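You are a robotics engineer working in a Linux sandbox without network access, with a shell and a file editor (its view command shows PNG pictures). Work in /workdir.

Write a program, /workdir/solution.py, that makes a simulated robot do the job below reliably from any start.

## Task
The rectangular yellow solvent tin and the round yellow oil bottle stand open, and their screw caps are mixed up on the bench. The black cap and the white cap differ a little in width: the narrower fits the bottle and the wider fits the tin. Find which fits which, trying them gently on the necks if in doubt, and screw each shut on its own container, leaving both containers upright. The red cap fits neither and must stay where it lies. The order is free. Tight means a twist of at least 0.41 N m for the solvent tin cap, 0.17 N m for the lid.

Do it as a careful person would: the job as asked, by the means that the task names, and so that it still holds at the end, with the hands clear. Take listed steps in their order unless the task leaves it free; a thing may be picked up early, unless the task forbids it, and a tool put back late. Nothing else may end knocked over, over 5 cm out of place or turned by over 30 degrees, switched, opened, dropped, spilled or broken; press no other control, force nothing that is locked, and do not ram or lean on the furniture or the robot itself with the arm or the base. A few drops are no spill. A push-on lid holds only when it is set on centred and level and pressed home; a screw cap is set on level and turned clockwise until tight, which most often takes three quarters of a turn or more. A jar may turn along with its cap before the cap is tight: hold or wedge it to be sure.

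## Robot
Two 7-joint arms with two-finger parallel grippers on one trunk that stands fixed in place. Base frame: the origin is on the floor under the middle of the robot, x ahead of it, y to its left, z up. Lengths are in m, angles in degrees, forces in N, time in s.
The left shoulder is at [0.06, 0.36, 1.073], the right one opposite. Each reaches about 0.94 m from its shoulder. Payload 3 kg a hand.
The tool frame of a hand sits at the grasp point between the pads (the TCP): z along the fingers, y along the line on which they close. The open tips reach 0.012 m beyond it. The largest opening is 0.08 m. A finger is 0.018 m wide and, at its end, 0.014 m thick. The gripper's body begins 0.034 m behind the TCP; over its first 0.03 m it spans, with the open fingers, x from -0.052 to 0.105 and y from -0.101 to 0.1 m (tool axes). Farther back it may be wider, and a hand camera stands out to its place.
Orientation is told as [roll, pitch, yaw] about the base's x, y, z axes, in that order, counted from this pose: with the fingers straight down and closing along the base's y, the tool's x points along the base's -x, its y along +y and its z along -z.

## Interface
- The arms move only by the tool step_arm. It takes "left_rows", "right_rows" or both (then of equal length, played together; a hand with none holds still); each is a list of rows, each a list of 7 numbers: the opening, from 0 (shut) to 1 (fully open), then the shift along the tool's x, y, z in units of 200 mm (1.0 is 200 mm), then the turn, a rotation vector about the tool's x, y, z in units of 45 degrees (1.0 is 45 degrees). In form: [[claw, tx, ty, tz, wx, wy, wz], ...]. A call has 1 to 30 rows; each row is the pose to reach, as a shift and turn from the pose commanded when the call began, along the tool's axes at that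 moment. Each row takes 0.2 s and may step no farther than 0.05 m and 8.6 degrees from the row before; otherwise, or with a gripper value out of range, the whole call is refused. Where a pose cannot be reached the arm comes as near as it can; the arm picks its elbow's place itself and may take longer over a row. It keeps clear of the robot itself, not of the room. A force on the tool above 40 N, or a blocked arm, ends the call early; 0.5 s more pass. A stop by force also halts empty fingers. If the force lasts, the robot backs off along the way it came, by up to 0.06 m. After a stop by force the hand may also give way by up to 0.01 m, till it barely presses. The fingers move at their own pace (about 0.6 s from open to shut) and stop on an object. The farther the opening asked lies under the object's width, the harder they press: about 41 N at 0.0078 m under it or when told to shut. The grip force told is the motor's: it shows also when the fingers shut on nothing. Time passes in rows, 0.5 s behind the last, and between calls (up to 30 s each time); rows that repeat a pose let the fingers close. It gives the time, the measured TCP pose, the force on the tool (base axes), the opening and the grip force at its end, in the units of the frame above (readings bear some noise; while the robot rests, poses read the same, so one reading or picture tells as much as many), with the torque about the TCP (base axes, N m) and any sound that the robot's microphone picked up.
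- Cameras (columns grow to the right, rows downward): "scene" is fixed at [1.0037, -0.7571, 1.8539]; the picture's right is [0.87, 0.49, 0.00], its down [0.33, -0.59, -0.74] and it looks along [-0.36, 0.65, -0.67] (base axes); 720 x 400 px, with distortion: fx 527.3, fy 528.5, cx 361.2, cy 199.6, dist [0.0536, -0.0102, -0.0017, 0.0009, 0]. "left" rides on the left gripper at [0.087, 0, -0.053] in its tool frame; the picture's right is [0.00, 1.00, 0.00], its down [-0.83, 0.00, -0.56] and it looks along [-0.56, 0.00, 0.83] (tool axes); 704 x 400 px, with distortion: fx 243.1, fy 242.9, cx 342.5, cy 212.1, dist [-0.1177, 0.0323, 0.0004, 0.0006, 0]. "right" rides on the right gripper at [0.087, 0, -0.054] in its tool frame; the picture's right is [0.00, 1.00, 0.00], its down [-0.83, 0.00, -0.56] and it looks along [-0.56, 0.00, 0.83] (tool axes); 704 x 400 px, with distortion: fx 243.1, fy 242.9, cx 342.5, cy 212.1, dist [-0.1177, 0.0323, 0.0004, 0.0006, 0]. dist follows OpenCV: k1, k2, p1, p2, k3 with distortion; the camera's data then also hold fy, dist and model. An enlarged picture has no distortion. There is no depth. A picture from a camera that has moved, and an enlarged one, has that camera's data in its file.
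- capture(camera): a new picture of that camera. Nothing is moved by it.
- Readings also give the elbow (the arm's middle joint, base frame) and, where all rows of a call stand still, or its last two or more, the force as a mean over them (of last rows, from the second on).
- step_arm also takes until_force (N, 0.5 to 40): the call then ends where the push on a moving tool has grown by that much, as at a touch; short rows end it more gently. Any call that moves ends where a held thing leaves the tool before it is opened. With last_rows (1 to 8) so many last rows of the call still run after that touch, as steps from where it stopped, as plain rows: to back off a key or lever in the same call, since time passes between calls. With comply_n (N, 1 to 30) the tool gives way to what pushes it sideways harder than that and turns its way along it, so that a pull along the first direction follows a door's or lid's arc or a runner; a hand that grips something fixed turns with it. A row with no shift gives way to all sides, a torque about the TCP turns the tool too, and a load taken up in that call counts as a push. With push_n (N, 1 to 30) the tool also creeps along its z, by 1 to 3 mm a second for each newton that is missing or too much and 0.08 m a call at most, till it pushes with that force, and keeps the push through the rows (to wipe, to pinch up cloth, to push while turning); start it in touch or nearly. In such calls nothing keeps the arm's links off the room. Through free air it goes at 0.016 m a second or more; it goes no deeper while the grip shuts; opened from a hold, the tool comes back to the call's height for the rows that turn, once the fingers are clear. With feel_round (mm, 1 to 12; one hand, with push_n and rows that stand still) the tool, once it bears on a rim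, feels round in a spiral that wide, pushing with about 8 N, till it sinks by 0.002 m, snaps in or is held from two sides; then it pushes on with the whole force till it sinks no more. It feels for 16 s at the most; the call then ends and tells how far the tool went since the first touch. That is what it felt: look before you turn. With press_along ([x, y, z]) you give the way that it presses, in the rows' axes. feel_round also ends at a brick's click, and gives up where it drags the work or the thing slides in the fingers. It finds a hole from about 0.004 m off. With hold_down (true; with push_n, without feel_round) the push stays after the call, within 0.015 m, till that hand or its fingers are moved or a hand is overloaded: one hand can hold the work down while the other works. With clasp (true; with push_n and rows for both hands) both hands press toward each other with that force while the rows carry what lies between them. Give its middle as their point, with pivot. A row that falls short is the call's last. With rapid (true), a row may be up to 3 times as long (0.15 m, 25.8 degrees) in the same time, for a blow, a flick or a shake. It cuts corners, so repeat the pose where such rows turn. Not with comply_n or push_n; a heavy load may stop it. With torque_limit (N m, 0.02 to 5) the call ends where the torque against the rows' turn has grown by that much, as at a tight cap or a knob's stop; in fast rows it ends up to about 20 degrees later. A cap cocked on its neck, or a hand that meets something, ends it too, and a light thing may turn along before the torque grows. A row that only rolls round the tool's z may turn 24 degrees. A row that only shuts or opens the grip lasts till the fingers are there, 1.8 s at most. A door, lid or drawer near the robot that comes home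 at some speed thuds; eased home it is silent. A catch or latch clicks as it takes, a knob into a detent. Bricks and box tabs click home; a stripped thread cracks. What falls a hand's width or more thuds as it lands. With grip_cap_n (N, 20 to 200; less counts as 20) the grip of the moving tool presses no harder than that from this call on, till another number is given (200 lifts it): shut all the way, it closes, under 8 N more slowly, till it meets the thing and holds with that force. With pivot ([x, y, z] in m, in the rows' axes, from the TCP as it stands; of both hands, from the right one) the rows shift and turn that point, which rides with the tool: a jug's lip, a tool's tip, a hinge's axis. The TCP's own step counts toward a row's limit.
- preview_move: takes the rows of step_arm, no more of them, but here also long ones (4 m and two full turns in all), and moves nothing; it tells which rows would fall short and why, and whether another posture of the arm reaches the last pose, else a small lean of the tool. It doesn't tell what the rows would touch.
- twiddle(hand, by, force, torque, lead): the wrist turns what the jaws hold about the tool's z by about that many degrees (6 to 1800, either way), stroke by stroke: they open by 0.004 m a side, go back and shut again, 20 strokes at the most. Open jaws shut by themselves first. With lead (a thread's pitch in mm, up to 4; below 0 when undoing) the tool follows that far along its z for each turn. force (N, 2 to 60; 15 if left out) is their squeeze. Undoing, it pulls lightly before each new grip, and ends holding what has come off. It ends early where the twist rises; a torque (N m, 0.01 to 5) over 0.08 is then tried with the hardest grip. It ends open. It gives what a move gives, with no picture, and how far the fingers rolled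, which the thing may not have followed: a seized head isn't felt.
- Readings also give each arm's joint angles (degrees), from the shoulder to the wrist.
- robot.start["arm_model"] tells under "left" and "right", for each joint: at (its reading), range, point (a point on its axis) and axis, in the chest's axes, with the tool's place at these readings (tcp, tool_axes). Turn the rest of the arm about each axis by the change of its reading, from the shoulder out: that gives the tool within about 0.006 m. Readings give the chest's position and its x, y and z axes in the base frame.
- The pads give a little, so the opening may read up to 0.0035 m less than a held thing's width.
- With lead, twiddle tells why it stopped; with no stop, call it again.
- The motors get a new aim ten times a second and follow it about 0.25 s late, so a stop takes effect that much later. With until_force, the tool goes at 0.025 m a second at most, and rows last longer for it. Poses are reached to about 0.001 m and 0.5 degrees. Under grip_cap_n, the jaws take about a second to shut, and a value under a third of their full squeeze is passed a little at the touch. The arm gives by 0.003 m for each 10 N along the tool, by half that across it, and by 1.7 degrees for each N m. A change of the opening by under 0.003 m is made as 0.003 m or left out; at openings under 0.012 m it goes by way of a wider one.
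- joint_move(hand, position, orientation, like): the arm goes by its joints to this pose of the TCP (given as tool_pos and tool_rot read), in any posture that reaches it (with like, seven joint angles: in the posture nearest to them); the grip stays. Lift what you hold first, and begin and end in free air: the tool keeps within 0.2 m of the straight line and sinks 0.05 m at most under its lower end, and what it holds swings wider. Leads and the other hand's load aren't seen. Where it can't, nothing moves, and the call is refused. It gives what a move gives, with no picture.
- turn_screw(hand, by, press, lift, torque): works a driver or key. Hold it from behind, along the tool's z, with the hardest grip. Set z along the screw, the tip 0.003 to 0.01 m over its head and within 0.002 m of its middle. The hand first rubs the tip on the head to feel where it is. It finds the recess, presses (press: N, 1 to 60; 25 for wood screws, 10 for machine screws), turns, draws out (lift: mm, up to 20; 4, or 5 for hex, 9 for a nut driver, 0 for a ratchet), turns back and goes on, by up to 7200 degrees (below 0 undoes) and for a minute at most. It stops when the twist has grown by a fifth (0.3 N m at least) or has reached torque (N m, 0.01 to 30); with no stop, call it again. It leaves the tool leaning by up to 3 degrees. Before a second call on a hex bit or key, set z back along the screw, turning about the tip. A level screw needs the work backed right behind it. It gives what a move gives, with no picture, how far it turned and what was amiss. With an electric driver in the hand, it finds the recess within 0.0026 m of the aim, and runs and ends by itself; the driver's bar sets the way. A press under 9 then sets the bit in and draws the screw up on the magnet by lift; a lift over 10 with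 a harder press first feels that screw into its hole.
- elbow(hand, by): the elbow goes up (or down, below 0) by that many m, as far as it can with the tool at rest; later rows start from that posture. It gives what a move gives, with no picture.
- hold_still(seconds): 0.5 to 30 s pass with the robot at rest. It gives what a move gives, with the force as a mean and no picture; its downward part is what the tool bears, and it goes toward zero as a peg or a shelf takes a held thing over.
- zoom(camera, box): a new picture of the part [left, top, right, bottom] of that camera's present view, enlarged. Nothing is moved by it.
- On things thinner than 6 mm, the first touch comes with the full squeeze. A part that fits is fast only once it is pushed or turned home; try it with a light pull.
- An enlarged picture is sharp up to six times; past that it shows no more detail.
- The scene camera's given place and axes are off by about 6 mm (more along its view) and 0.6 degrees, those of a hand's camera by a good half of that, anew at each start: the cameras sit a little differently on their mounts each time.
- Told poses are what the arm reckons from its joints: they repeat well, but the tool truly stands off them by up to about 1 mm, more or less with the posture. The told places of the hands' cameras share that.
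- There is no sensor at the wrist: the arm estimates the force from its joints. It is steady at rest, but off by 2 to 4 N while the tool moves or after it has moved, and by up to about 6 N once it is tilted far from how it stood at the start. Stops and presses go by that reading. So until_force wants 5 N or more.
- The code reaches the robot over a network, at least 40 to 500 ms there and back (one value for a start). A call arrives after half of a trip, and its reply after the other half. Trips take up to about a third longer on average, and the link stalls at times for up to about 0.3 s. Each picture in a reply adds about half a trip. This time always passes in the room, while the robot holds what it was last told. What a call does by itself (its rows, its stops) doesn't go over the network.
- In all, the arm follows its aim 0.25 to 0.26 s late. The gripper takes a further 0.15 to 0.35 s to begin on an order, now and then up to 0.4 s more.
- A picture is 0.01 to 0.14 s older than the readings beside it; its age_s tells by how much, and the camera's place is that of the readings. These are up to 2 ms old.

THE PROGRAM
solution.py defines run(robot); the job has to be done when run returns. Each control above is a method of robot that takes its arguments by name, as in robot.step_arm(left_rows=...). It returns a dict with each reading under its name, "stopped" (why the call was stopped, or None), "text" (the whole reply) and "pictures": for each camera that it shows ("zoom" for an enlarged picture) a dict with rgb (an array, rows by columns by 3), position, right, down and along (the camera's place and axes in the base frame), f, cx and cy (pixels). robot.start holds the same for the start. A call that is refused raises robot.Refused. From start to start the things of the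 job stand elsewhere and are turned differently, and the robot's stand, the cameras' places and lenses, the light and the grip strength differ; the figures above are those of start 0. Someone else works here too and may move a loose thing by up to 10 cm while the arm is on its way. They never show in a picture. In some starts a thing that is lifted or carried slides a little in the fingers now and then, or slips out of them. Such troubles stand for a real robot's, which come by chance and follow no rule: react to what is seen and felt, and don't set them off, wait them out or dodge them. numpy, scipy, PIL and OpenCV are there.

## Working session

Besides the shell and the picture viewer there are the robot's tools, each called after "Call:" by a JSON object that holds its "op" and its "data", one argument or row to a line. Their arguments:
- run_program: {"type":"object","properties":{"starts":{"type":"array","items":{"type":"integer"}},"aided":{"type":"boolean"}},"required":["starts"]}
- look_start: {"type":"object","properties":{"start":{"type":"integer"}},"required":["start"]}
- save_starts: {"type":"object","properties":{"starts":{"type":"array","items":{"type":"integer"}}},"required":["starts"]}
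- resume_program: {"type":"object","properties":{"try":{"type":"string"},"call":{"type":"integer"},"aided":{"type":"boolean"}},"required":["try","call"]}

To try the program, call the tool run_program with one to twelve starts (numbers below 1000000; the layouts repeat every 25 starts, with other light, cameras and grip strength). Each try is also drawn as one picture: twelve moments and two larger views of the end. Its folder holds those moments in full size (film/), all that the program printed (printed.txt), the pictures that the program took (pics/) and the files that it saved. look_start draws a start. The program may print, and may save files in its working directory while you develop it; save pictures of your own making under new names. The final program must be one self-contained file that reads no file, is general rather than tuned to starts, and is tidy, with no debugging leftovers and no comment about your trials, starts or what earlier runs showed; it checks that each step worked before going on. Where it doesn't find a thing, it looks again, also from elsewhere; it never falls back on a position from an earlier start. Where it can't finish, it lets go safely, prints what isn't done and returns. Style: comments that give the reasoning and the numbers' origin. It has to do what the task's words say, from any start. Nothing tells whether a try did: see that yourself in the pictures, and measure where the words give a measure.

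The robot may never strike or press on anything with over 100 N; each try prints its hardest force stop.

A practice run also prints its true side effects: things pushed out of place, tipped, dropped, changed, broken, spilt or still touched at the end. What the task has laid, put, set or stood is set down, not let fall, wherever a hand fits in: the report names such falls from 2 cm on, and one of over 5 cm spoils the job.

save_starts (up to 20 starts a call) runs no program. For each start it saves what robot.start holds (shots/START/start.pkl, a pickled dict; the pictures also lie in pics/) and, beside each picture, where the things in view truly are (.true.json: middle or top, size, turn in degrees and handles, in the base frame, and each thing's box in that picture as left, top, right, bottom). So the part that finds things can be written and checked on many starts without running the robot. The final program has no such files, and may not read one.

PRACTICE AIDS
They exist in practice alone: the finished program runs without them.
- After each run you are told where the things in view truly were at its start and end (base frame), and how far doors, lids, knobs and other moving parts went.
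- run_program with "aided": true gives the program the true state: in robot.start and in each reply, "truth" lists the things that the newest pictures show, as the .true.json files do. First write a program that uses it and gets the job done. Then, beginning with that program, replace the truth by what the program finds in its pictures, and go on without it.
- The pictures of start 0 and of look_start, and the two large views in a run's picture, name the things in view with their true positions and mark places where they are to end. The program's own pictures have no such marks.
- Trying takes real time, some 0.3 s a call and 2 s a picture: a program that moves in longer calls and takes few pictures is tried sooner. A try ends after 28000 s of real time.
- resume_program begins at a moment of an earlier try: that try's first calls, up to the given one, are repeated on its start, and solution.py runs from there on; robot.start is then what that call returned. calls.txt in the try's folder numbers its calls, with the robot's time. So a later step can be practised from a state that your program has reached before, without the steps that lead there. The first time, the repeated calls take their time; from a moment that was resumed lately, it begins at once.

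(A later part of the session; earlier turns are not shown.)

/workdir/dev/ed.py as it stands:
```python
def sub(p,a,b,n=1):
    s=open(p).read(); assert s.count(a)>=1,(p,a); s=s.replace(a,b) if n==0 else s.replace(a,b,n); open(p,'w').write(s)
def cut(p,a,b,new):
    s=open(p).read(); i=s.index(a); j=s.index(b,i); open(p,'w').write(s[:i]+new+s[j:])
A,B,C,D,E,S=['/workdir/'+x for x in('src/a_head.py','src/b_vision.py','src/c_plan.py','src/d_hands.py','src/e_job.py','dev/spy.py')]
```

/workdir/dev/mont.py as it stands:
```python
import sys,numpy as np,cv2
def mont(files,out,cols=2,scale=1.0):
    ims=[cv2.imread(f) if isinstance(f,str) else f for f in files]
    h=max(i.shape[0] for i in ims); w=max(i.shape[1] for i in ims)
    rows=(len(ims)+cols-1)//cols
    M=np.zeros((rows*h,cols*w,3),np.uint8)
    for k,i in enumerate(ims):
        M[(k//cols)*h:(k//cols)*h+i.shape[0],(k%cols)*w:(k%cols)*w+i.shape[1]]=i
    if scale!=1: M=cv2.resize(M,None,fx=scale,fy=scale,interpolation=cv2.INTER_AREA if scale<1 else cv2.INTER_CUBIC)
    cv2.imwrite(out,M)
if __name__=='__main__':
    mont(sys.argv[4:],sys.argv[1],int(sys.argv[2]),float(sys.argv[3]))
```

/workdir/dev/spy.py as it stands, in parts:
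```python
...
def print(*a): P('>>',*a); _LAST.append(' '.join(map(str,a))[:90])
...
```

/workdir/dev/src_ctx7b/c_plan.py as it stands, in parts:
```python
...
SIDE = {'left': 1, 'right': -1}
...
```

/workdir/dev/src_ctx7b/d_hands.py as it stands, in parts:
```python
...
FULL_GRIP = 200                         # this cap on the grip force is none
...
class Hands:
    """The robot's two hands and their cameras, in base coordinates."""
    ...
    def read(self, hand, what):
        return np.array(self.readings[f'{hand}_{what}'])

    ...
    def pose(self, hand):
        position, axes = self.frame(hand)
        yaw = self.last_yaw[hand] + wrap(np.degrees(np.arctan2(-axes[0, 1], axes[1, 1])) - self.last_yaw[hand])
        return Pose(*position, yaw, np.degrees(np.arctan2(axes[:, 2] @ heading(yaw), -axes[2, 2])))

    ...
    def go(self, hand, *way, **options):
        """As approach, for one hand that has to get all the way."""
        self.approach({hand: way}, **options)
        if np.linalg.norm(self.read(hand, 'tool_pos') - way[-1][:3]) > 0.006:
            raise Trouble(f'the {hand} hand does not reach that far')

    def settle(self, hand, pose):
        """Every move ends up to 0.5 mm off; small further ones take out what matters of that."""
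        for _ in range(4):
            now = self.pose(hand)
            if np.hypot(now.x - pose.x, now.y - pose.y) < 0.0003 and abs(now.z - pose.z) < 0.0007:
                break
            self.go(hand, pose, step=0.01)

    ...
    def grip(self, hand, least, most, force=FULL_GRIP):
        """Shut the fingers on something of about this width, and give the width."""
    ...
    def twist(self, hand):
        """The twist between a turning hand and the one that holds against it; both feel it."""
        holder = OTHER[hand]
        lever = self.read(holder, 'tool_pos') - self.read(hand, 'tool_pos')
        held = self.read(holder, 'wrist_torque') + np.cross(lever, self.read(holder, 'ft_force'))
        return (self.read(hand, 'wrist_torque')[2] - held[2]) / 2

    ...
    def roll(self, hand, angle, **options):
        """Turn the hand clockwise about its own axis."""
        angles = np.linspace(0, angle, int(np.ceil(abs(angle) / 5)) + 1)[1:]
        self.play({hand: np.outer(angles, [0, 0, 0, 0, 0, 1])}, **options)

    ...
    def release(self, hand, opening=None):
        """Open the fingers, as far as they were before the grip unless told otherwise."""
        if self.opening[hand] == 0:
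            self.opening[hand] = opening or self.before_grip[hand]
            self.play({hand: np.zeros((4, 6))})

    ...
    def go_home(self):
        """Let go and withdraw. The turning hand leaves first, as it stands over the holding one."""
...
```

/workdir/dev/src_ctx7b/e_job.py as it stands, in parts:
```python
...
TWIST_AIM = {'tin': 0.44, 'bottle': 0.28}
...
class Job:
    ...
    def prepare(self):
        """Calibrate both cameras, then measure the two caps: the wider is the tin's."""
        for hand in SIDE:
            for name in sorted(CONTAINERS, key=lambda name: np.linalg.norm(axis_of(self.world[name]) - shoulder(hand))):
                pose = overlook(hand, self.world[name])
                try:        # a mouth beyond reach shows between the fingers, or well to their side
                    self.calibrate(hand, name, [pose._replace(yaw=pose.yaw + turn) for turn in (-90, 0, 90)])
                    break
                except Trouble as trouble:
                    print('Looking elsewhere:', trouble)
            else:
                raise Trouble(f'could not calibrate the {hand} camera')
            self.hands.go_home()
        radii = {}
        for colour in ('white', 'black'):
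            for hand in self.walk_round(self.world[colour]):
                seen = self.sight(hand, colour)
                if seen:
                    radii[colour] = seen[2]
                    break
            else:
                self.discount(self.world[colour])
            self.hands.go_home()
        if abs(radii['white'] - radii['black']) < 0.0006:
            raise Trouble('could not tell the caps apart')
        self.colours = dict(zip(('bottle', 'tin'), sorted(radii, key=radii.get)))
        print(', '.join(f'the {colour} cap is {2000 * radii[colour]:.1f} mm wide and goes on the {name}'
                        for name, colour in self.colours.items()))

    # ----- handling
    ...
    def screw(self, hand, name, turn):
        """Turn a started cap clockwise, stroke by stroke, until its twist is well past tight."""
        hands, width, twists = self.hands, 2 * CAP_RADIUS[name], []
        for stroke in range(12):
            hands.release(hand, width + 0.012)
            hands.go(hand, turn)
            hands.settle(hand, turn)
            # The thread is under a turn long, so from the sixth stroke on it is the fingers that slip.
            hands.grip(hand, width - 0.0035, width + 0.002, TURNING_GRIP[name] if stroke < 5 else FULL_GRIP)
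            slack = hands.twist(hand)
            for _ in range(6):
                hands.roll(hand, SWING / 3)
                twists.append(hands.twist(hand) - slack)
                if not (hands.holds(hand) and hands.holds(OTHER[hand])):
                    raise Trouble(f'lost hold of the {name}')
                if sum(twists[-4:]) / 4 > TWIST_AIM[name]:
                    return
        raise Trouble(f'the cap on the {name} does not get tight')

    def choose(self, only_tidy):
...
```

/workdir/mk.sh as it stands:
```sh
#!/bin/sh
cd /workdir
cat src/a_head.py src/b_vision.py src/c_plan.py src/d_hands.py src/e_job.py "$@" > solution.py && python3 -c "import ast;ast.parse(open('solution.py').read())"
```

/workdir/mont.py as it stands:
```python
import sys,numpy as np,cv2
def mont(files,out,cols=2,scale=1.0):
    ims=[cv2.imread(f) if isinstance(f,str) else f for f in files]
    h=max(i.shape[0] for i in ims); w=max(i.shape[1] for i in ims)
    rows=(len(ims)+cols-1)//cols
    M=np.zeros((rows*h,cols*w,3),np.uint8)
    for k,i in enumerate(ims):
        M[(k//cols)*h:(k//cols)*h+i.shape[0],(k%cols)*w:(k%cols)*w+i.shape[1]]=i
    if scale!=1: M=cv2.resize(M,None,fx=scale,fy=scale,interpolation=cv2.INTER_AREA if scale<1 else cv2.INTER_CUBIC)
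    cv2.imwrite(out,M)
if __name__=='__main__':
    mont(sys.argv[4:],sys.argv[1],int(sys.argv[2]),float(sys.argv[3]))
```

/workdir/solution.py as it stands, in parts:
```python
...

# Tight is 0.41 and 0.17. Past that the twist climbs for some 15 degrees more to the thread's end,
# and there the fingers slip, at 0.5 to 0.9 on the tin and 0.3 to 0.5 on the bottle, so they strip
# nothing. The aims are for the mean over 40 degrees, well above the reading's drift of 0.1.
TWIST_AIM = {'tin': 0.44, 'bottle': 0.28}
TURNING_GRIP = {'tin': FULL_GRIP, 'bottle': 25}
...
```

```bash
cd /workdir; cat > dev/ends.py <<'EOF'
import cv2,glob,sys
sys.path.insert(0,'/workdir')
from mont import mont
ims=[]
for d in sorted(glob.glob(f'/workdir/runs/{sys.argv[1]}_*')):
    im=cv2.imread(d+'/film.png')[620:980,:640].copy(); cv2.putText(im,d[-4:],(5,30),0,1,(255,255,255),2); ims.append(im)
mont(ims,'/tmp/ends.png',3,1.0)
EOF
python3 dev/ends.py 049
```

```text
(no output)
```

View /tmp/ends.png

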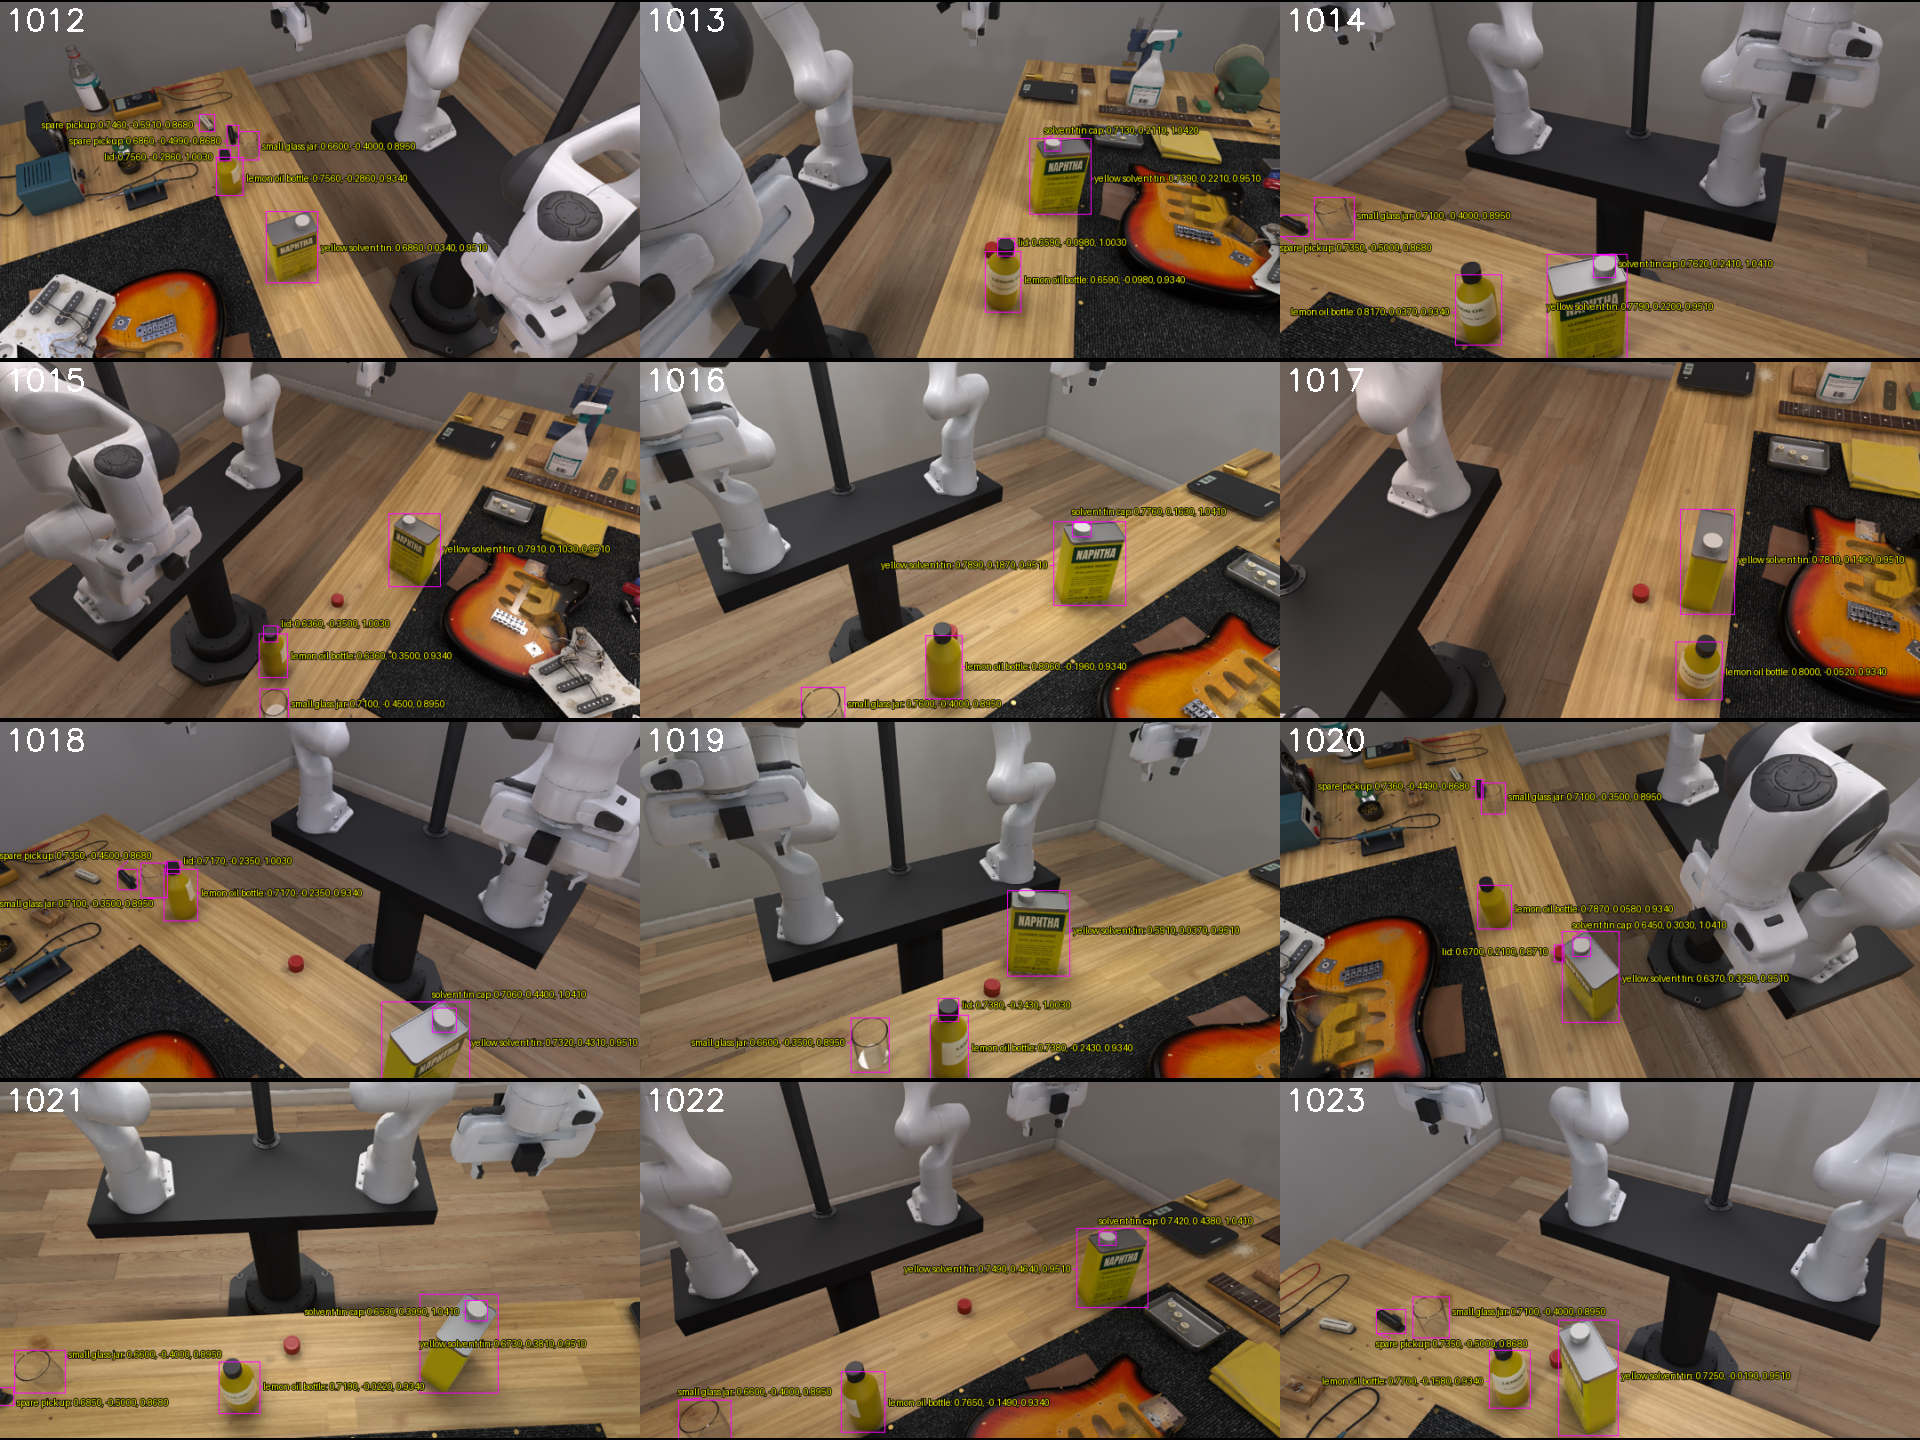

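```bash
cd /workdir; cat > /tmp/e3.py <<'EOF'
exec(open('/workdir/dev/ed.py').read())
sub(E,"""                if sum(twists[-4:]) / 4 > TWIST_AIM[name]:
                    return
""","""                if sum(twists[-4:]) / 4 > TWIST_AIM[name]:
                    print(f'The {name} is shut; the twist reached {max(twists[-4:]):.2f} N m.')
                    return
""")
sub(E,"""        print(', '.join(f'the {colour} cap is {2000 * radii[colour]:.1f} mm wide and goes on the {name}'
                        for name, colour in self.colours.items()))
""","""        for name, colour in self.colours.items():
            print(f'The {colour} cap is {2000 * radii[colour]:.1f} mm wide and goes on the {name}.')
""")
EOF
python3 /tmp/e3.py; ./mk.sh; cp -r src dev/src_ctx7c
```

```text
(no output)
```

Call:
{"op": "run_program", "data": {
  "starts": [2024,2025,2026,2027,2028,2029,2030,2031,2032,2033,2034,2035],
  "aided": false
}}

```text
start 2024: the program ran to its end; ended at 810 s after 360 calls; force stops 0; side effects: none; picture: runs/050_start2024/film.png
truly, at the start (base frame, m): yellow solvent tin middle [0.777, 0.326, 0.951], turned 42.0 degrees; lemon oil bottle middle [0.812, 0.111, 0.934], turned 32.0 degrees; solvent tin cap middle [0.75, 0.032, 0.867], turned -90.0 degrees; small glass jar middle [0.76, -0.35, 0.895], turned -90.0 degrees; lid middle [0.72, 0.232, 0.871], turned -90.0 degrees
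truly, at the end (base frame, m): yellow solvent tin middle [0.756, 0.325, 0.951], turned 42.0 degrees; lemon oil bottle middle [0.833, 0.096, 0.934], turned 32.0 degrees; solvent tin cap middle [0.736, 0.306, 1.041], turned -108.0 degrees; small glass jar middle [0.76, -0.35, 0.895], turned -90.0 degrees
The black cap is 29.6 mm wide and goes on the bottle.
The white cap is 32.4 mm wide and goes on the tin.
The bottle is shut; the twist reached 0.40 N m.
The tin is shut; the twist reached 0.73 N m.
Both containers are shut tight and in their places.

start 2025: the program ran to its end; ended at 659 s after 373 calls; force stops 0; side effects: none; picture: runs/050_start2025/film.png
truly, at the start (base frame, m): yellow solvent tin middle [0.745, 0.043, 0.951], turned 165.0 degrees; lemon oil bottle middle [0.737, -0.18, 0.934], turned -175.0 degrees; small glass jar middle [0.71, -0.35, 0.895], turned -90.0 degrees; lid middle [0.67, 0.137, 0.871], turned -90.0 degrees; solvent tin cap middle [0.7, -0.063, 0.867], turned -90.0 degrees; lid middle [0.7, 0.357, 0.868], turned -90.0 degrees; spare pickup middle [0.735, -0.45, 0.868], turned -98.0 degrees
truly, at the end (base frame, m): yellow solvent tin middle [0.746, 0.043, 0.951], turned 165.0 degrees; lemon oil bottle middle [0.729, -0.183, 0.934], turned 173.0 degrees; small glass jar middle [0.71, -0.35, 0.895], turned -90.0 degrees; lid middle [0.729, -0.183, 1.003], turned -99.0 degrees; spare pickup middle [0.735, -0.45, 0.868], turned -98.0 degrees
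The black cap is 29.6 mm wide and goes on the bottle.
The white cap is 32.5 mm wide and goes on the tin.
The bottle is shut; the twist reached 0.42 N m.
The tin is shut; the twist reached 0.67 N m.
Both containers are shut tight and in their places.

start 2026: the program ran to its end; ended at 767 s after 426 calls; force stops 0; side effects: none; picture: runs/050_start2026/film.png
truly, at the start (base frame, m): yellow solvent tin middle [0.655, 0.149, 0.951], turned -113.0 degrees; lemon oil bottle middle [0.809, -0.229, 0.934], turned 131.0 degrees; small glass jar middle [0.71, -0.4, 0.895], turned -90.0 degrees; solvent tin cap middle [0.7, -0.16, 0.867], turned -90.0 degrees; lid middle [0.7, 0.26, 0.868], turned -90.0 degrees; lid middle [0.67, 0.04, 0.871], turned -90.0 degrees
truly, at the end (base frame, m): yellow solvent tin middle [0.654, 0.148, 0.951], turned -113.0 degrees; lemon oil bottle middle [0.802, -0.227, 0.934], turned 137.0 degrees; solvent tin cap middle [0.665, 0.173, 1.042], turned 36.0 degrees; small glass jar middle [0.71, -0.4, 0.895], turned -90.0 degrees; spare pickup middle [0.736, -0.499, 0.868], turned -98.0 degrees; lid middle [0.802, -0.227, 1.003], turned -82.0 degrees
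truly, parts that move: soldering station switch turns from -14 (shut) to 14 (open) degrees: -14 at the start, -14 to -14 on the way, -14 at the end; tilt disc screw turns from 0 (shut) to 360 (open) degrees: 0 at the start, 0 to 0 on the way, 0 at the end; tilt disc screw turns from 0 (shut) to 360 (open) degrees: 0 at the start, 0 to 0 on the way, 0 at the end; tilt disc screw turns from 0 (shut) to 360 (open) degrees: 0 at the start, 0 to 0 on the way, 0 at the end
The black cap is 29.6 mm wide and goes on the bottle.
The white cap is 32.6 mm wide and goes on the tin.
The tin is shut; the twist reached 0.83 N m.
Starting over: something has slipped out of the fingers
Starting over: something has slipped out of the fingers
The bottle is shut; the twist reached 0.41 N m.
Both containers are shut tight and in their places.

start 2027: the program ran to its end; ended at 608 s after 342 calls; force stops 0; side effects: none; picture: runs/050_start2027/film.png
truly, at the start (base frame, m): yellow solvent tin middle [0.71, 0.245, 0.951], turned -123.0 degrees; lemon oil bottle middle [0.814, -0.085, 0.934], turned -81.0 degrees; lid middle [0.7, 0.371, 0.868], turned -90.0 degrees; lid middle [0.67, 0.151, 0.871], turned -90.0 degrees; solvent tin cap middle [0.7, -0.049, 0.867], turned -90.0 degrees
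truly, at the end (base frame, m): yellow solvent tin middle [0.73, 0.224, 0.951], turned -105.0 degrees; lemon oil bottle middle [0.814, -0.085, 0.934], turned -82.0 degrees; solvent tin cap middle [0.737, 0.25, 1.041], turned -28.0 degrees; small glass jar middle [0.71, -0.4, 0.895], turned -90.0 degrees; spare pickup middle [0.735, -0.5, 0.868], turned -98.0 degrees
truly, parts that move: tilt disc screw turns from 0 (shut) to 360 (open) degrees: 0 at the start, 0 to 0 on the way, 0 at the end; tilt disc screw turns from 0 (shut) to 360 (open) degrees: 0 at the start, 0 to 0 on the way, 0 at the end; tilt disc screw turns from 0 (shut) to 360 (open) degrees: 0 at the start, 0 to 0 on the way, 0 at the end
The black cap is 29.6 mm wide and goes on the bottle.
The white cap is 32.4 mm wide and goes on the tin.
The tin is shut; the twist reached 1.06 N m.
The bottle is shut; the twist reached 0.43 N m.
Both containers are shut tight and in their places.

start 2028: the program ran to its end; ended at 609 s after 361 calls; force stops 0; side effects: none; picture: runs/050_start2028/film.png
truly, at the start (base frame, m): yellow solvent tin middle [0.784, 0.063, 0.951], turned -106.0 degrees; lemon oil bottle middle [0.622, -0.193, 0.934], turned 43.0 degrees; lid middle [0.7, 0.121, 0.868], turned -90.0 degrees; lid middle [0.67, -0.099, 0.871], turned -90.0 degrees; solvent tin cap middle [0.7, -0.299, 0.867], turned -90.0 degrees; small glass jar middle [0.71, -0.45, 0.895], turned -90.0 degrees
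truly, at the end (base frame, m): yellow solvent tin middle [0.782, 0.059, 0.951], turned -105.0 degrees; lemon oil bottle middle [0.623, -0.193, 0.934], turned 44.0 degrees; lid middle [0.623, -0.193, 1.003], turned -76.0 degrees; small glass jar middle [0.71, -0.45, 0.895], turned -90.0 degrees; spare pickup middle [0.736, -0.549, 0.868], turned -98.0 degrees
The black cap is 29.6 mm wide and goes on the bottle.
The white cap is 32.4 mm wide and goes on the tin.
The tin is shut; the twist reached 0.98 N m.
The bottle is shut; the twist reached 0.50 N m.
Both containers are shut tight and in their places.

start 2029: the program ran to its end; ended at 867 s after 392 calls; force stops 0; side effects: none; picture: runs/050_start2029/film.png
truly, at the start (base frame, m): yellow solvent tin middle [0.81, 0.087, 0.951], turned -88.0 degrees; lemon oil bottle middle [0.753, -0.023, 0.934], turned -100.0 degrees; lid middle [0.7, 0.249, 0.868], turned -90.0 degrees; solvent tin cap middle [0.7, -0.171, 0.867], turned -90.0 degrees; lid middle [0.67, 0.029, 0.871], turned -90.0 degrees
truly, at the end (base frame, m): yellow solvent tin middle [0.809, 0.088, 0.951], turned -89.0 degrees; lemon oil bottle middle [0.754, -0.024, 0.934], turned -100.0 degrees; small glass jar middle [0.71, -0.4, 0.895], turned -90.0 degrees; spare pickup middle [0.735, -0.5, 0.868], turned -98.0 degrees
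The black cap is 29.5 mm wide and goes on the bottle.
The white cap is 32.5 mm wide and goes on the tin.
The bottle is shut; the twist reached 0.44 N m.
Starting over: the bottle seems to have been moved
The tin is shut; the twist reached 0.70 N m.
Both containers are shut tight and in their places.

start 2030: the program ran to its end; ended at 795 s after 395 calls; force stops 0; side effects: none; picture: runs/050_start2030/film.png
truly, at the start (base frame, m): yellow solvent tin middle [0.811, 0.15, 0.951], turned 64.0 degrees; lemon oil bottle middle [0.867, 0.023, 0.934], turned 53.0 degrees; solvent tin cap middle [0.75, -0.134, 0.867], turned -90.0 degrees; small glass jar middle [0.76, -0.45, 0.895], turned -90.0 degrees
truly, at the end (base frame, m): yellow solvent tin middle [0.809, 0.149, 0.951], turned 65.0 degrees; lemon oil bottle middle [0.869, 0.022, 0.934], turned 53.0 degrees; small glass jar middle [0.76, -0.45, 0.895], turned -90.0 degrees
truly, parts that move: third tool chest drawer slides from 0 (shut) to 375 (open) mm: 0 at the start, 0 to 0 on the way, 0 at the end; fourth tool chest drawer slides from 0 (shut) to 375 (open) mm: 0 at the start, 0 to 0 on the way, 0 at the end
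The black cap is 29.6 mm wide and goes on the bottle.
The white cap is 32.4 mm wide and goes on the tin.
The tin is shut; the twist reached 0.67 N m.
The bottle is shut; the twist reached 0.58 N m.
Both containers are shut tight and in their places.

start 2031: the program ran to its end; ended at 659 s after 332 calls; force stops 0; side effects: none; picture: runs/050_start2031/film.png
truly, at the start (base frame, m): yellow solvent tin middle [0.719, 0.023, 0.951], turned 15.0 degrees; lemon oil bottle middle [0.76, -0.253, 0.934], turned -178.0 degrees; lid middle [0.65, 0.214, 0.868], turned -90.0 degrees; solvent tin cap middle [0.65, -0.206, 0.867], turned -90.0 degrees; brown canvas cloth middle [0.898, 0.273, 0.866], its own corners [[0.866, 0.355, 0.866], [0.85, 0.205, 0.866], [0.928, 0.193, 0.866], [0.942, 0.341, 0.866]], 100% lying open; small glass jar middle [0.66, -0.35, 0.895], turned -90.0 degrees; lid middle [0.62, -0.006, 0.871], turned -90.0 degrees
truly, at the end (base frame, m): yellow solvent tin middle [0.72, 0.022, 0.951], turned 14.0 degrees; lemon oil bottle middle [0.761, -0.252, 0.934], turned -180.0 degrees; small glass jar middle [0.66, -0.35, 0.895], turned -90.0 degrees; spare pickup middle [0.685, -0.45, 0.868], turned -98.0 degrees; lid middle [0.761, -0.252, 1.003], turned -77.0 degrees; spare pickup middle [0.745, -0.541, 0.868], turned -78.0 degrees
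truly, parts that move: soldering station switch turns from -14 (shut) to 14 (open) degrees: -14 at the start, -14 to -14 on the way, -14 at the end; heat dial turns from 0 (shut) to 240 (open) degrees: 0 at the start, 0 to 0 on the way, 0 at the end
The black cap is 29.6 mm wide and goes on the bottle.
The white cap is 32.5 mm wide and goes on the tin.
The tin is shut; the twist reached 1.13 N m.
The bottle is shut; the twist reached 0.62 N m.
Both containers are shut tight and in their places.

start 2032: the program ran to its end; ended at 707 s after 387 calls; force stops 0; side effects: none; picture: runs/050_start2032/film.png
truly, at the start (base frame, m): yellow solvent tin middle [0.768, 0.428, 0.951], turned -16.0 degrees; lemon oil bottle middle [0.718, -0.048, 0.934], turned 115.0 degrees; solvent tin cap middle [0.75, -0.13, 0.867], turned -90.0 degrees; lid middle [0.72, 0.07, 0.871], turned -90.0 degrees; lid middle [0.75, 0.29, 0.868], turned -90.0 degrees
truly, at the end (base frame, m): yellow solvent tin middle [0.769, 0.407, 0.951], turned -17.0 degrees; lemon oil bottle middle [0.718, -0.048, 0.934], turned 116.0 degrees; solvent tin cap middle [0.743, 0.414, 1.042], turned 78.0 degrees; small glass jar middle [0.76, -0.4, 0.895], turned -90.0 degrees
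truly, parts that move: kitchen scale tare button slides from 0 (shut) to 2 (open) mm: -0 at the start, -0 to -0 on the way, -0 at the end; third tool chest drawer slides from 0 (shut) to 375 (open) mm: 0 at the start, 0 to 0 on the way, 0 at the end
The black cap is 29.5 mm wide and goes on the bottle.
The white cap is 32.5 mm wide and goes on the tin.
The bottle is shut; the twist reached 0.40 N m.
The tin is shut; the twist reached 0.87 N m.
Both containers are shut tight and in their places.

start 2033: the program ran to its end; ended at 688 s after 357 calls; force stops 0; side effects: none; picture: runs/050_start2033/film.png
truly, at the start (base frame, m): yellow solvent tin middle [0.752, 0.467, 0.951], turned 20.0 degrees; lemon oil bottle middle [0.75, 0.111, 0.934], turned -3.0 degrees; solvent tin cap middle [0.7, -0.069, 0.867], turned -90.0 degrees; lid middle [0.67, 0.131, 0.871], turned -90.0 degrees; lid middle [0.7, 0.351, 0.868], turned -90.0 degrees
truly, at the end (base frame, m): yellow solvent tin middle [0.753, 0.466, 0.951], turned 19.0 degrees; lemon oil bottle middle [0.746, 0.103, 0.934], turned -5.0 degrees; solvent tin cap middle [0.727, 0.458, 1.041], turned -87.0 degrees; small glass jar middle [0.71, -0.4, 0.895], turned -90.0 degrees; spare pickup middle [0.736, -0.499, 0.868], turned -98.0 degrees
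truly, parts that move: kitchen scale tare button slides from 0 (shut) to 2 (open) mm: -0 at the start, -0 to -0 on the way, -0 at the end
The black cap is 29.6 mm wide and goes on the bottle.
The white cap is 32.3 mm wide and goes on the tin.
The bottle is shut; the twist reached 0.47 N m.
The tin is shut; the twist reached 0.91 N m.
Both containers are shut tight and in their places.

start 2034: the program ran to its end; ended at 521 s after 309 calls; force stops 0; side effects: none; picture: runs/050_start2034/film.png
truly, at the start (base frame, m): yellow solvent tin middle [0.777, -0.056, 0.951], turned -78.0 degrees; lemon oil bottle middle [0.633, -0.026, 0.934], turned -62.0 degrees; solvent tin cap middle [0.7, -0.129, 0.867], turned -90.0 degrees; small glass jar middle [0.71, -0.4, 0.895], turned -90.0 degrees; spare pickup middle [0.735, -0.5, 0.868], turned -98.0 degrees; lid middle [0.67, 0.071, 0.871], turned -90.0 degrees
truly, at the end (base frame, m): yellow solvent tin middle [0.779, -0.055, 0.951], turned -77.0 degrees; lemon oil bottle middle [0.633, -0.026, 0.934], turned -61.0 degrees; small glass jar middle [0.71, -0.4, 0.895], turned -90.0 degrees; spare pickup middle [0.735, -0.5, 0.868], turned -98.0 degrees
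The black cap is 29.6 mm wide and goes on the bottle.
The white cap is 32.3 mm wide and goes on the tin.
The bottle is shut; the twist reached 0.45 N m.
The tin is shut; the twist reached 0.75 N m.
Both containers are shut tight and in their places.

start 2035: the program ran to its end; ended at 848 s after 463 calls; force stops 0; side effects: none; picture: runs/050_start2035/film.png
truly, at the start (base frame, m): yellow solvent tin middle [0.692, 0.152, 0.951], turned 151.0 degrees; lemon oil bottle middle [0.787, -0.112, 0.934], turned 23.0 degrees; solvent tin cap middle [0.713, -0.15, 0.867], turned -90.0 degrees; small glass jar middle [0.76, -0.35, 0.895], turned -90.0 degrees; lid middle [0.713, 0.27, 0.868], turned -90.0 degrees; lid middle [0.683, 0.05, 0.871], turned -90.0 degrees; spare pickup middle [0.785, -0.45, 0.868], turned -98.0 degrees
truly, at the end (base frame, m): yellow solvent tin middle [0.688, 0.151, 0.951], turned 151.0 degrees; lemon oil bottle middle [0.787, -0.112, 0.934], turned 24.0 degrees; solvent tin cap middle [0.712, 0.138, 1.041], turned -117.0 degrees; small glass jar middle [0.76, -0.35, 0.895], turned -90.0 degrees
truly, parts that move: third tool chest drawer slides from 0 (shut) to 375 (open) mm: 0 at the start, 0 to 0 on the way, 0 at the end; fourth tool chest drawer slides from 0 (shut) to 375 (open) mm: 0 at the start, 0 to 0 on the way, 0 at the end
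The black cap is 29.5 mm wide and goes on the bottle.
The white cap is 32.5 mm wide and goes on the tin.
Starting over: the bottle seems to have been moved
The tin is shut; the twist reached 0.85 N m.
Starting over: something has slipped out of the fingers
The bottle is shut; the twist reached 0.47 N m.
Both containers are shut tight and in their places.
```

```bash
cd /workdir; python3 dev/ends.py 050; grep -il crack runs/*/spy.txt runs/*/printed.txt | head; grep -h screwed runs/0[34]*/spy.txt | awk '{m=0; for(i=5;i<=NF;i++) if($i>m) m=$i; print m}' | sort -n | tail -12 | tr '\n' ' '; echo; grep joint_move runs/050_start2031/calls.txt | tr '\n' ';'; echo; awk '{if($1>225 && $1<275) printf "%d:%.1f%s ", $1, $2-p, ($4=="step_arm"?"":$4); p=$2}' runs/050_start2031/calls.txt
```

```text
89 89 89 91 93 94 95 99 100 100 111 121 
16 34.7 s joint_move;24 53.0 s joint_move;62 142.9 s joint_move;150 307.0 s joint_move;158 319.8 s joint_move;181 371.3 s joint_move;277 541.5 s joint_move;299 592.1 s joint_move;324 644.1 s joint_move;
226:2.6 227:2.6 228:1.2 229:1.2 230:1.2 231:1.2 232:1.3 233:1.2 234:2.1 235:2.4 236:1.0 237:1.0 238:1.0 239:2.6 240:1.3 241:1.2 242:1.2 243:1.2 244:1.2 245:1.2 246:1.9 247:2.4 248:1.0 249:1.0 250:1.0 251:1.0 252:2.4 253:1.3 254:1.2 255:1.2 256:1.2 257:1.2 258:1.2 259:2.0 260:2.5 261:1.0 262:1.0 263:1.0 264:1.0 265:2.6 266:1.2 267:1.2 268:1.2 269:1.3 270:1.7 271:2.1 272:1.6 273:4.2 274:1.9 
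```

View /tmp/ends.png

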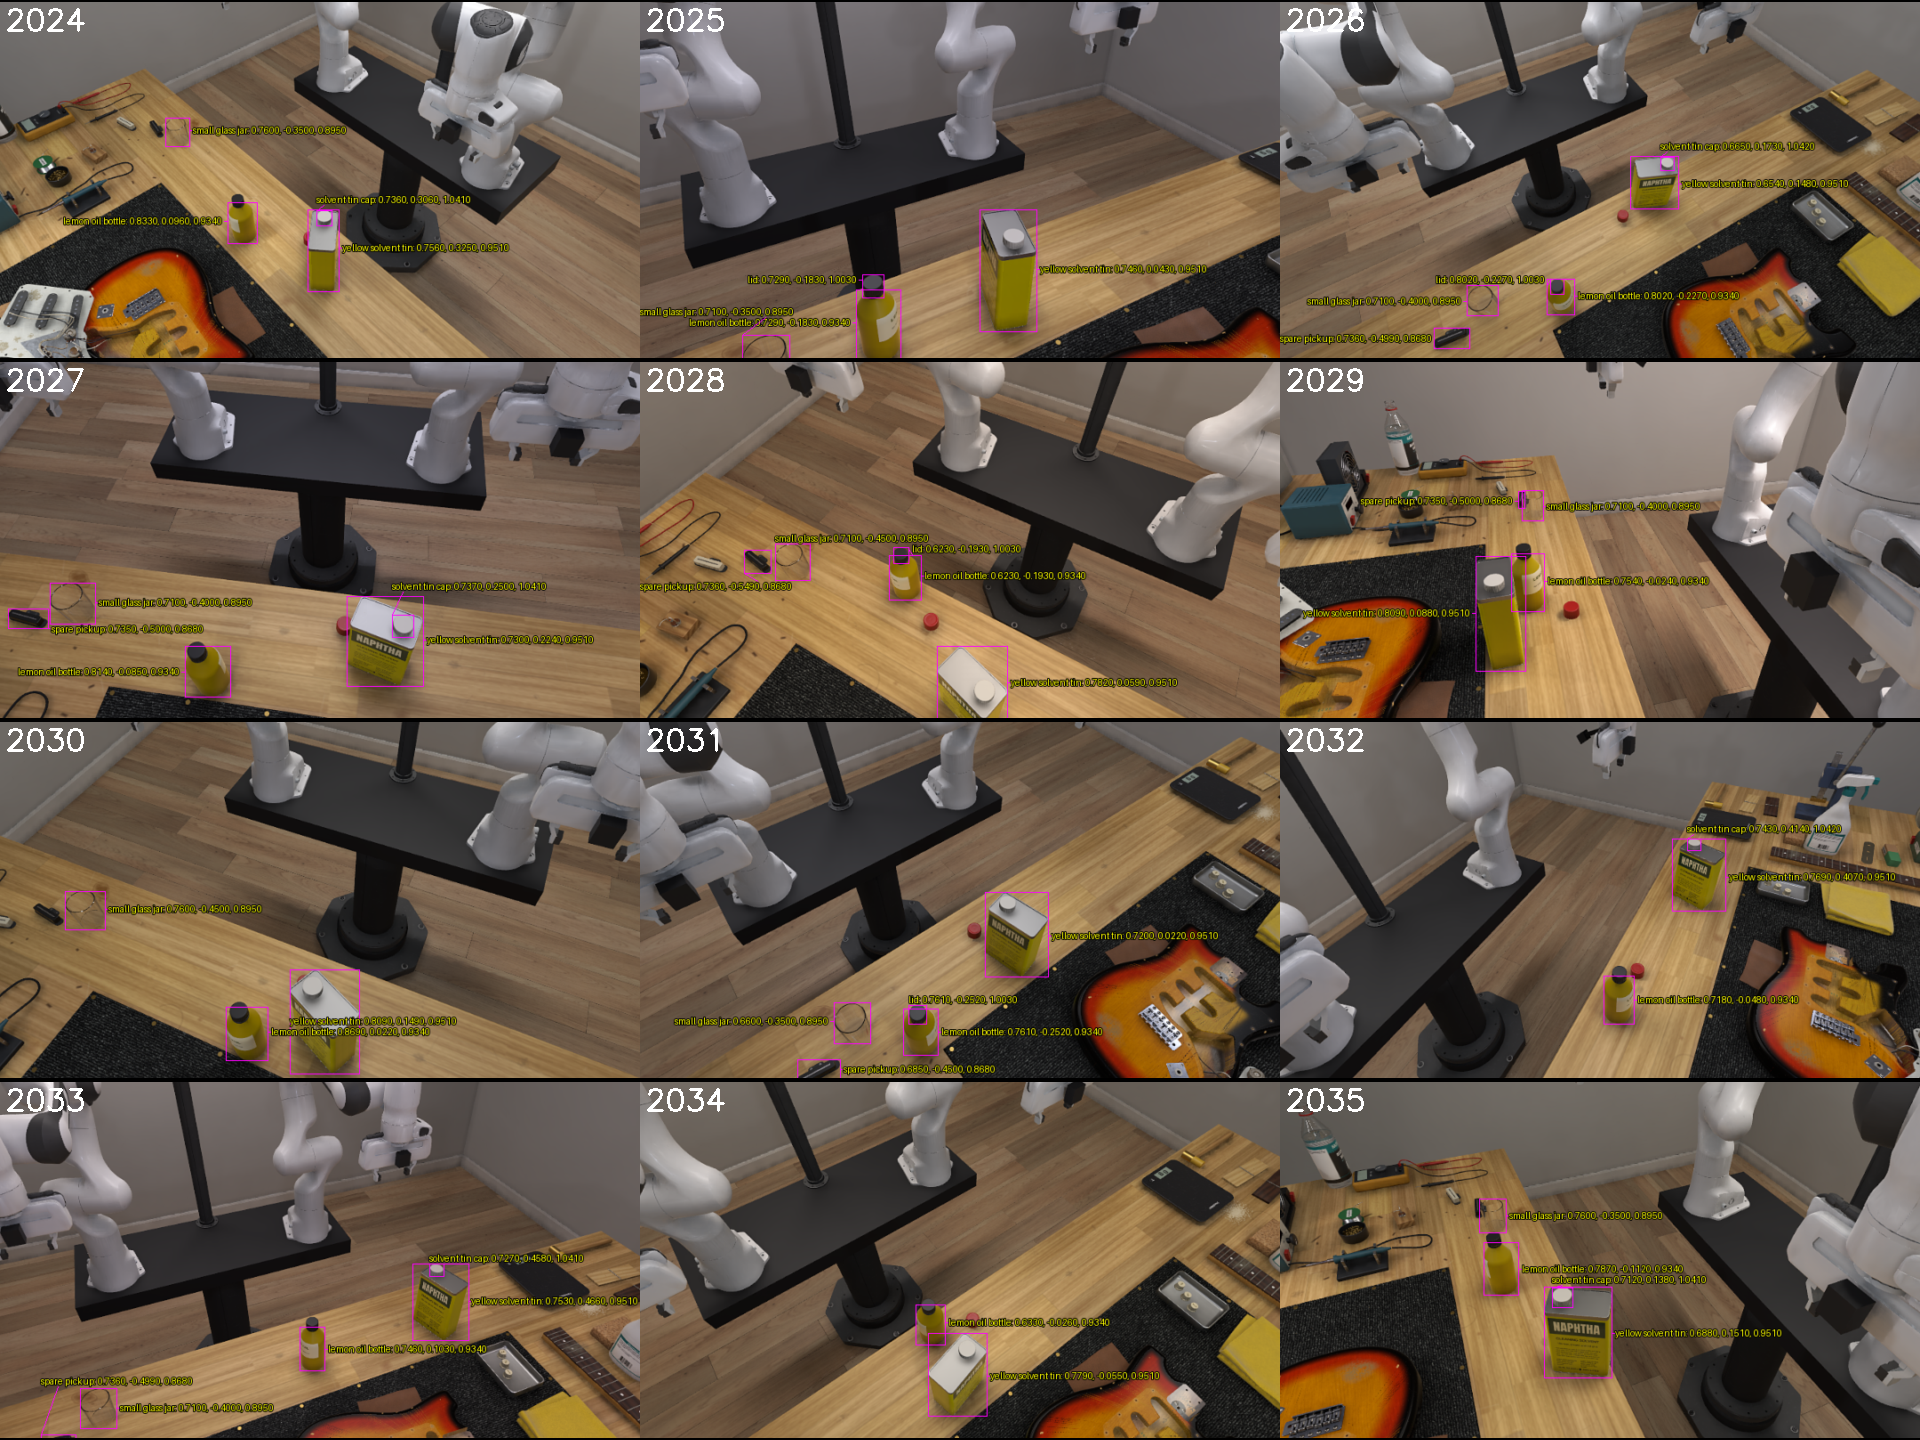

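```bash
cd /workdir; cat > dev/probe.py <<'EOF'


# ===== DEV
def run(robot):
    robot.start['pictures']={h:robot.capture(camera=h)['pictures'][h] for h in SIDE}
    H=Hands(robot); H.opening=dict(left=0,right=0)
    hand=min(SIDE,key=lambda h:abs(H.pose(h).pitch))
    H.last_yaw[hand]=H.pose(hand).yaw
    turn=H.pose(hand); turn=turn._replace(yaw=turn.yaw+40)
    def truth():
        print([(t['centre'],t['yaw']) for t in robot.capture(camera=hand)['truth'] if t['centre'][2]>0.92 and 'tin' not in t['name']])
    for stroke in range(3):
        H.release(hand,0.042); truth(); H.go(hand,turn); H.settle(hand,turn)
        H.grip(hand,0.02,0.04,FULL_GRIP); slack=H.twist(hand); tw=[]
        for _ in range(6):
            H.roll(hand,10); tw.append(round(float(H.twist(hand)-slack),2))
            if 'heard' in H.readings['text']: print([l for l in H.readings['text'].split('\n') if 'heard' in l])
        print(tw,H.read(hand,'finger_force'))
    H.go_home()
EOF
./mk.sh dev/probe.py
```

```text
(no output)
```

Call:
{"op": "resume_program", "data": {
  "try": "runs/050_start2031",
  "call": 269,
  "aided": true
}}

```text
start 2031: the program ran to its end; ended at 596 s after 51 calls; force stops 0; side effects: lemon oil was pushed out of place; picture: runs/051_start2031/film.png
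truly, at the start (base frame, m): yellow solvent tin middle [0.719, 0.023, 0.951], turned 15.0 degrees; lemon oil bottle middle [0.76, -0.253, 0.934], turned -178.0 degrees; lid middle [0.65, 0.214, 0.868], turned -90.0 degrees; solvent tin cap middle [0.65, -0.206, 0.867], turned -90.0 degrees; brown canvas cloth middle [0.898, 0.273, 0.866], its own corners [[0.866, 0.355, 0.866], [0.85, 0.205, 0.866], [0.928, 0.193, 0.866], [0.942, 0.341, 0.866]], 100% lying open; small glass jar middle [0.66, -0.35, 0.895], turned -90.0 degrees; lid middle [0.62, -0.006, 0.871], turned -90.0 degrees
truly, at the end (base frame, m): yellow solvent tin middle [0.701, 0.0, 0.951], turned -75.0 degrees; lemon oil bottle middle [0.62, -0.125, 0.934], turned 180.0 degrees; small glass jar middle [0.66, -0.35, 0.895], turned -90.0 degrees; spare pickup middle [0.685, -0.45, 0.868], turned -98.0 degrees; lid middle [0.62, -0.125, 1.003], turned -77.0 degrees; spare pickup middle [0.745, -0.541, 0.868], turned -78.0 degrees
truly, parts that move: top tool chest drawer slides from 0 (shut) to 375 (open) mm: 0 at the start, 0 to 0 on the way, 0 at the end; second tool chest drawer slides from 0 (shut) to 375 (open) mm: 0 at the start, 0 to 0 on the way, 0 at the end; third tool chest drawer slides from 0 (shut) to 375 (open) mm: 0 at the start, 0 to 0 on the way, 0 at the end
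[([0.62, -0.126, 0.934], 180.0), ([0.62, -0.126, 1.004], -77.0)]
[1.06, 1.11, 0.83, 1.08, 0.78, 1.02] 44.1
[([0.62, -0.126, 0.934], 180.0), ([0.62, -0.126, 1.004], -77.0)]
[0.89, 0.98, 0.58, 0.97, 0.65, 0.87] 44.3
[([0.62, -0.126, 0.934], 180.0), ([0.62, -0.126, 1.004], -77.0)]
[1.04, 1.03, 0.77, 1.12, 0.9, 1.09] 44.4
```

```bash
cd /workdir; cat > /tmp/e4.py <<'EOF'
exec(open('/workdir/dev/ed.py').read())
cut(E,"# Tight is 0.41","TWIST_AIM","""# Tight is 0.41 and 0.17. Past that the twist climbs for some 15 degrees more to the thread's end,
# and there the fingers slip, at 0.5 to 1.2 on the tin and 0.3 to 0.6 on the bottle, which the threads
# bear. The aims are for the mean over 40 degrees, well above the reading's drift of 0.1.
""")
EOF
python3 /tmp/e4.py; ./mk.sh; cp -r src dev/src_ctx7d; cp solution.py dev/final_052.py; grep -c DEV solution.py; awk 'length>120' solution.py | wc -l
```

```text
0
0
```

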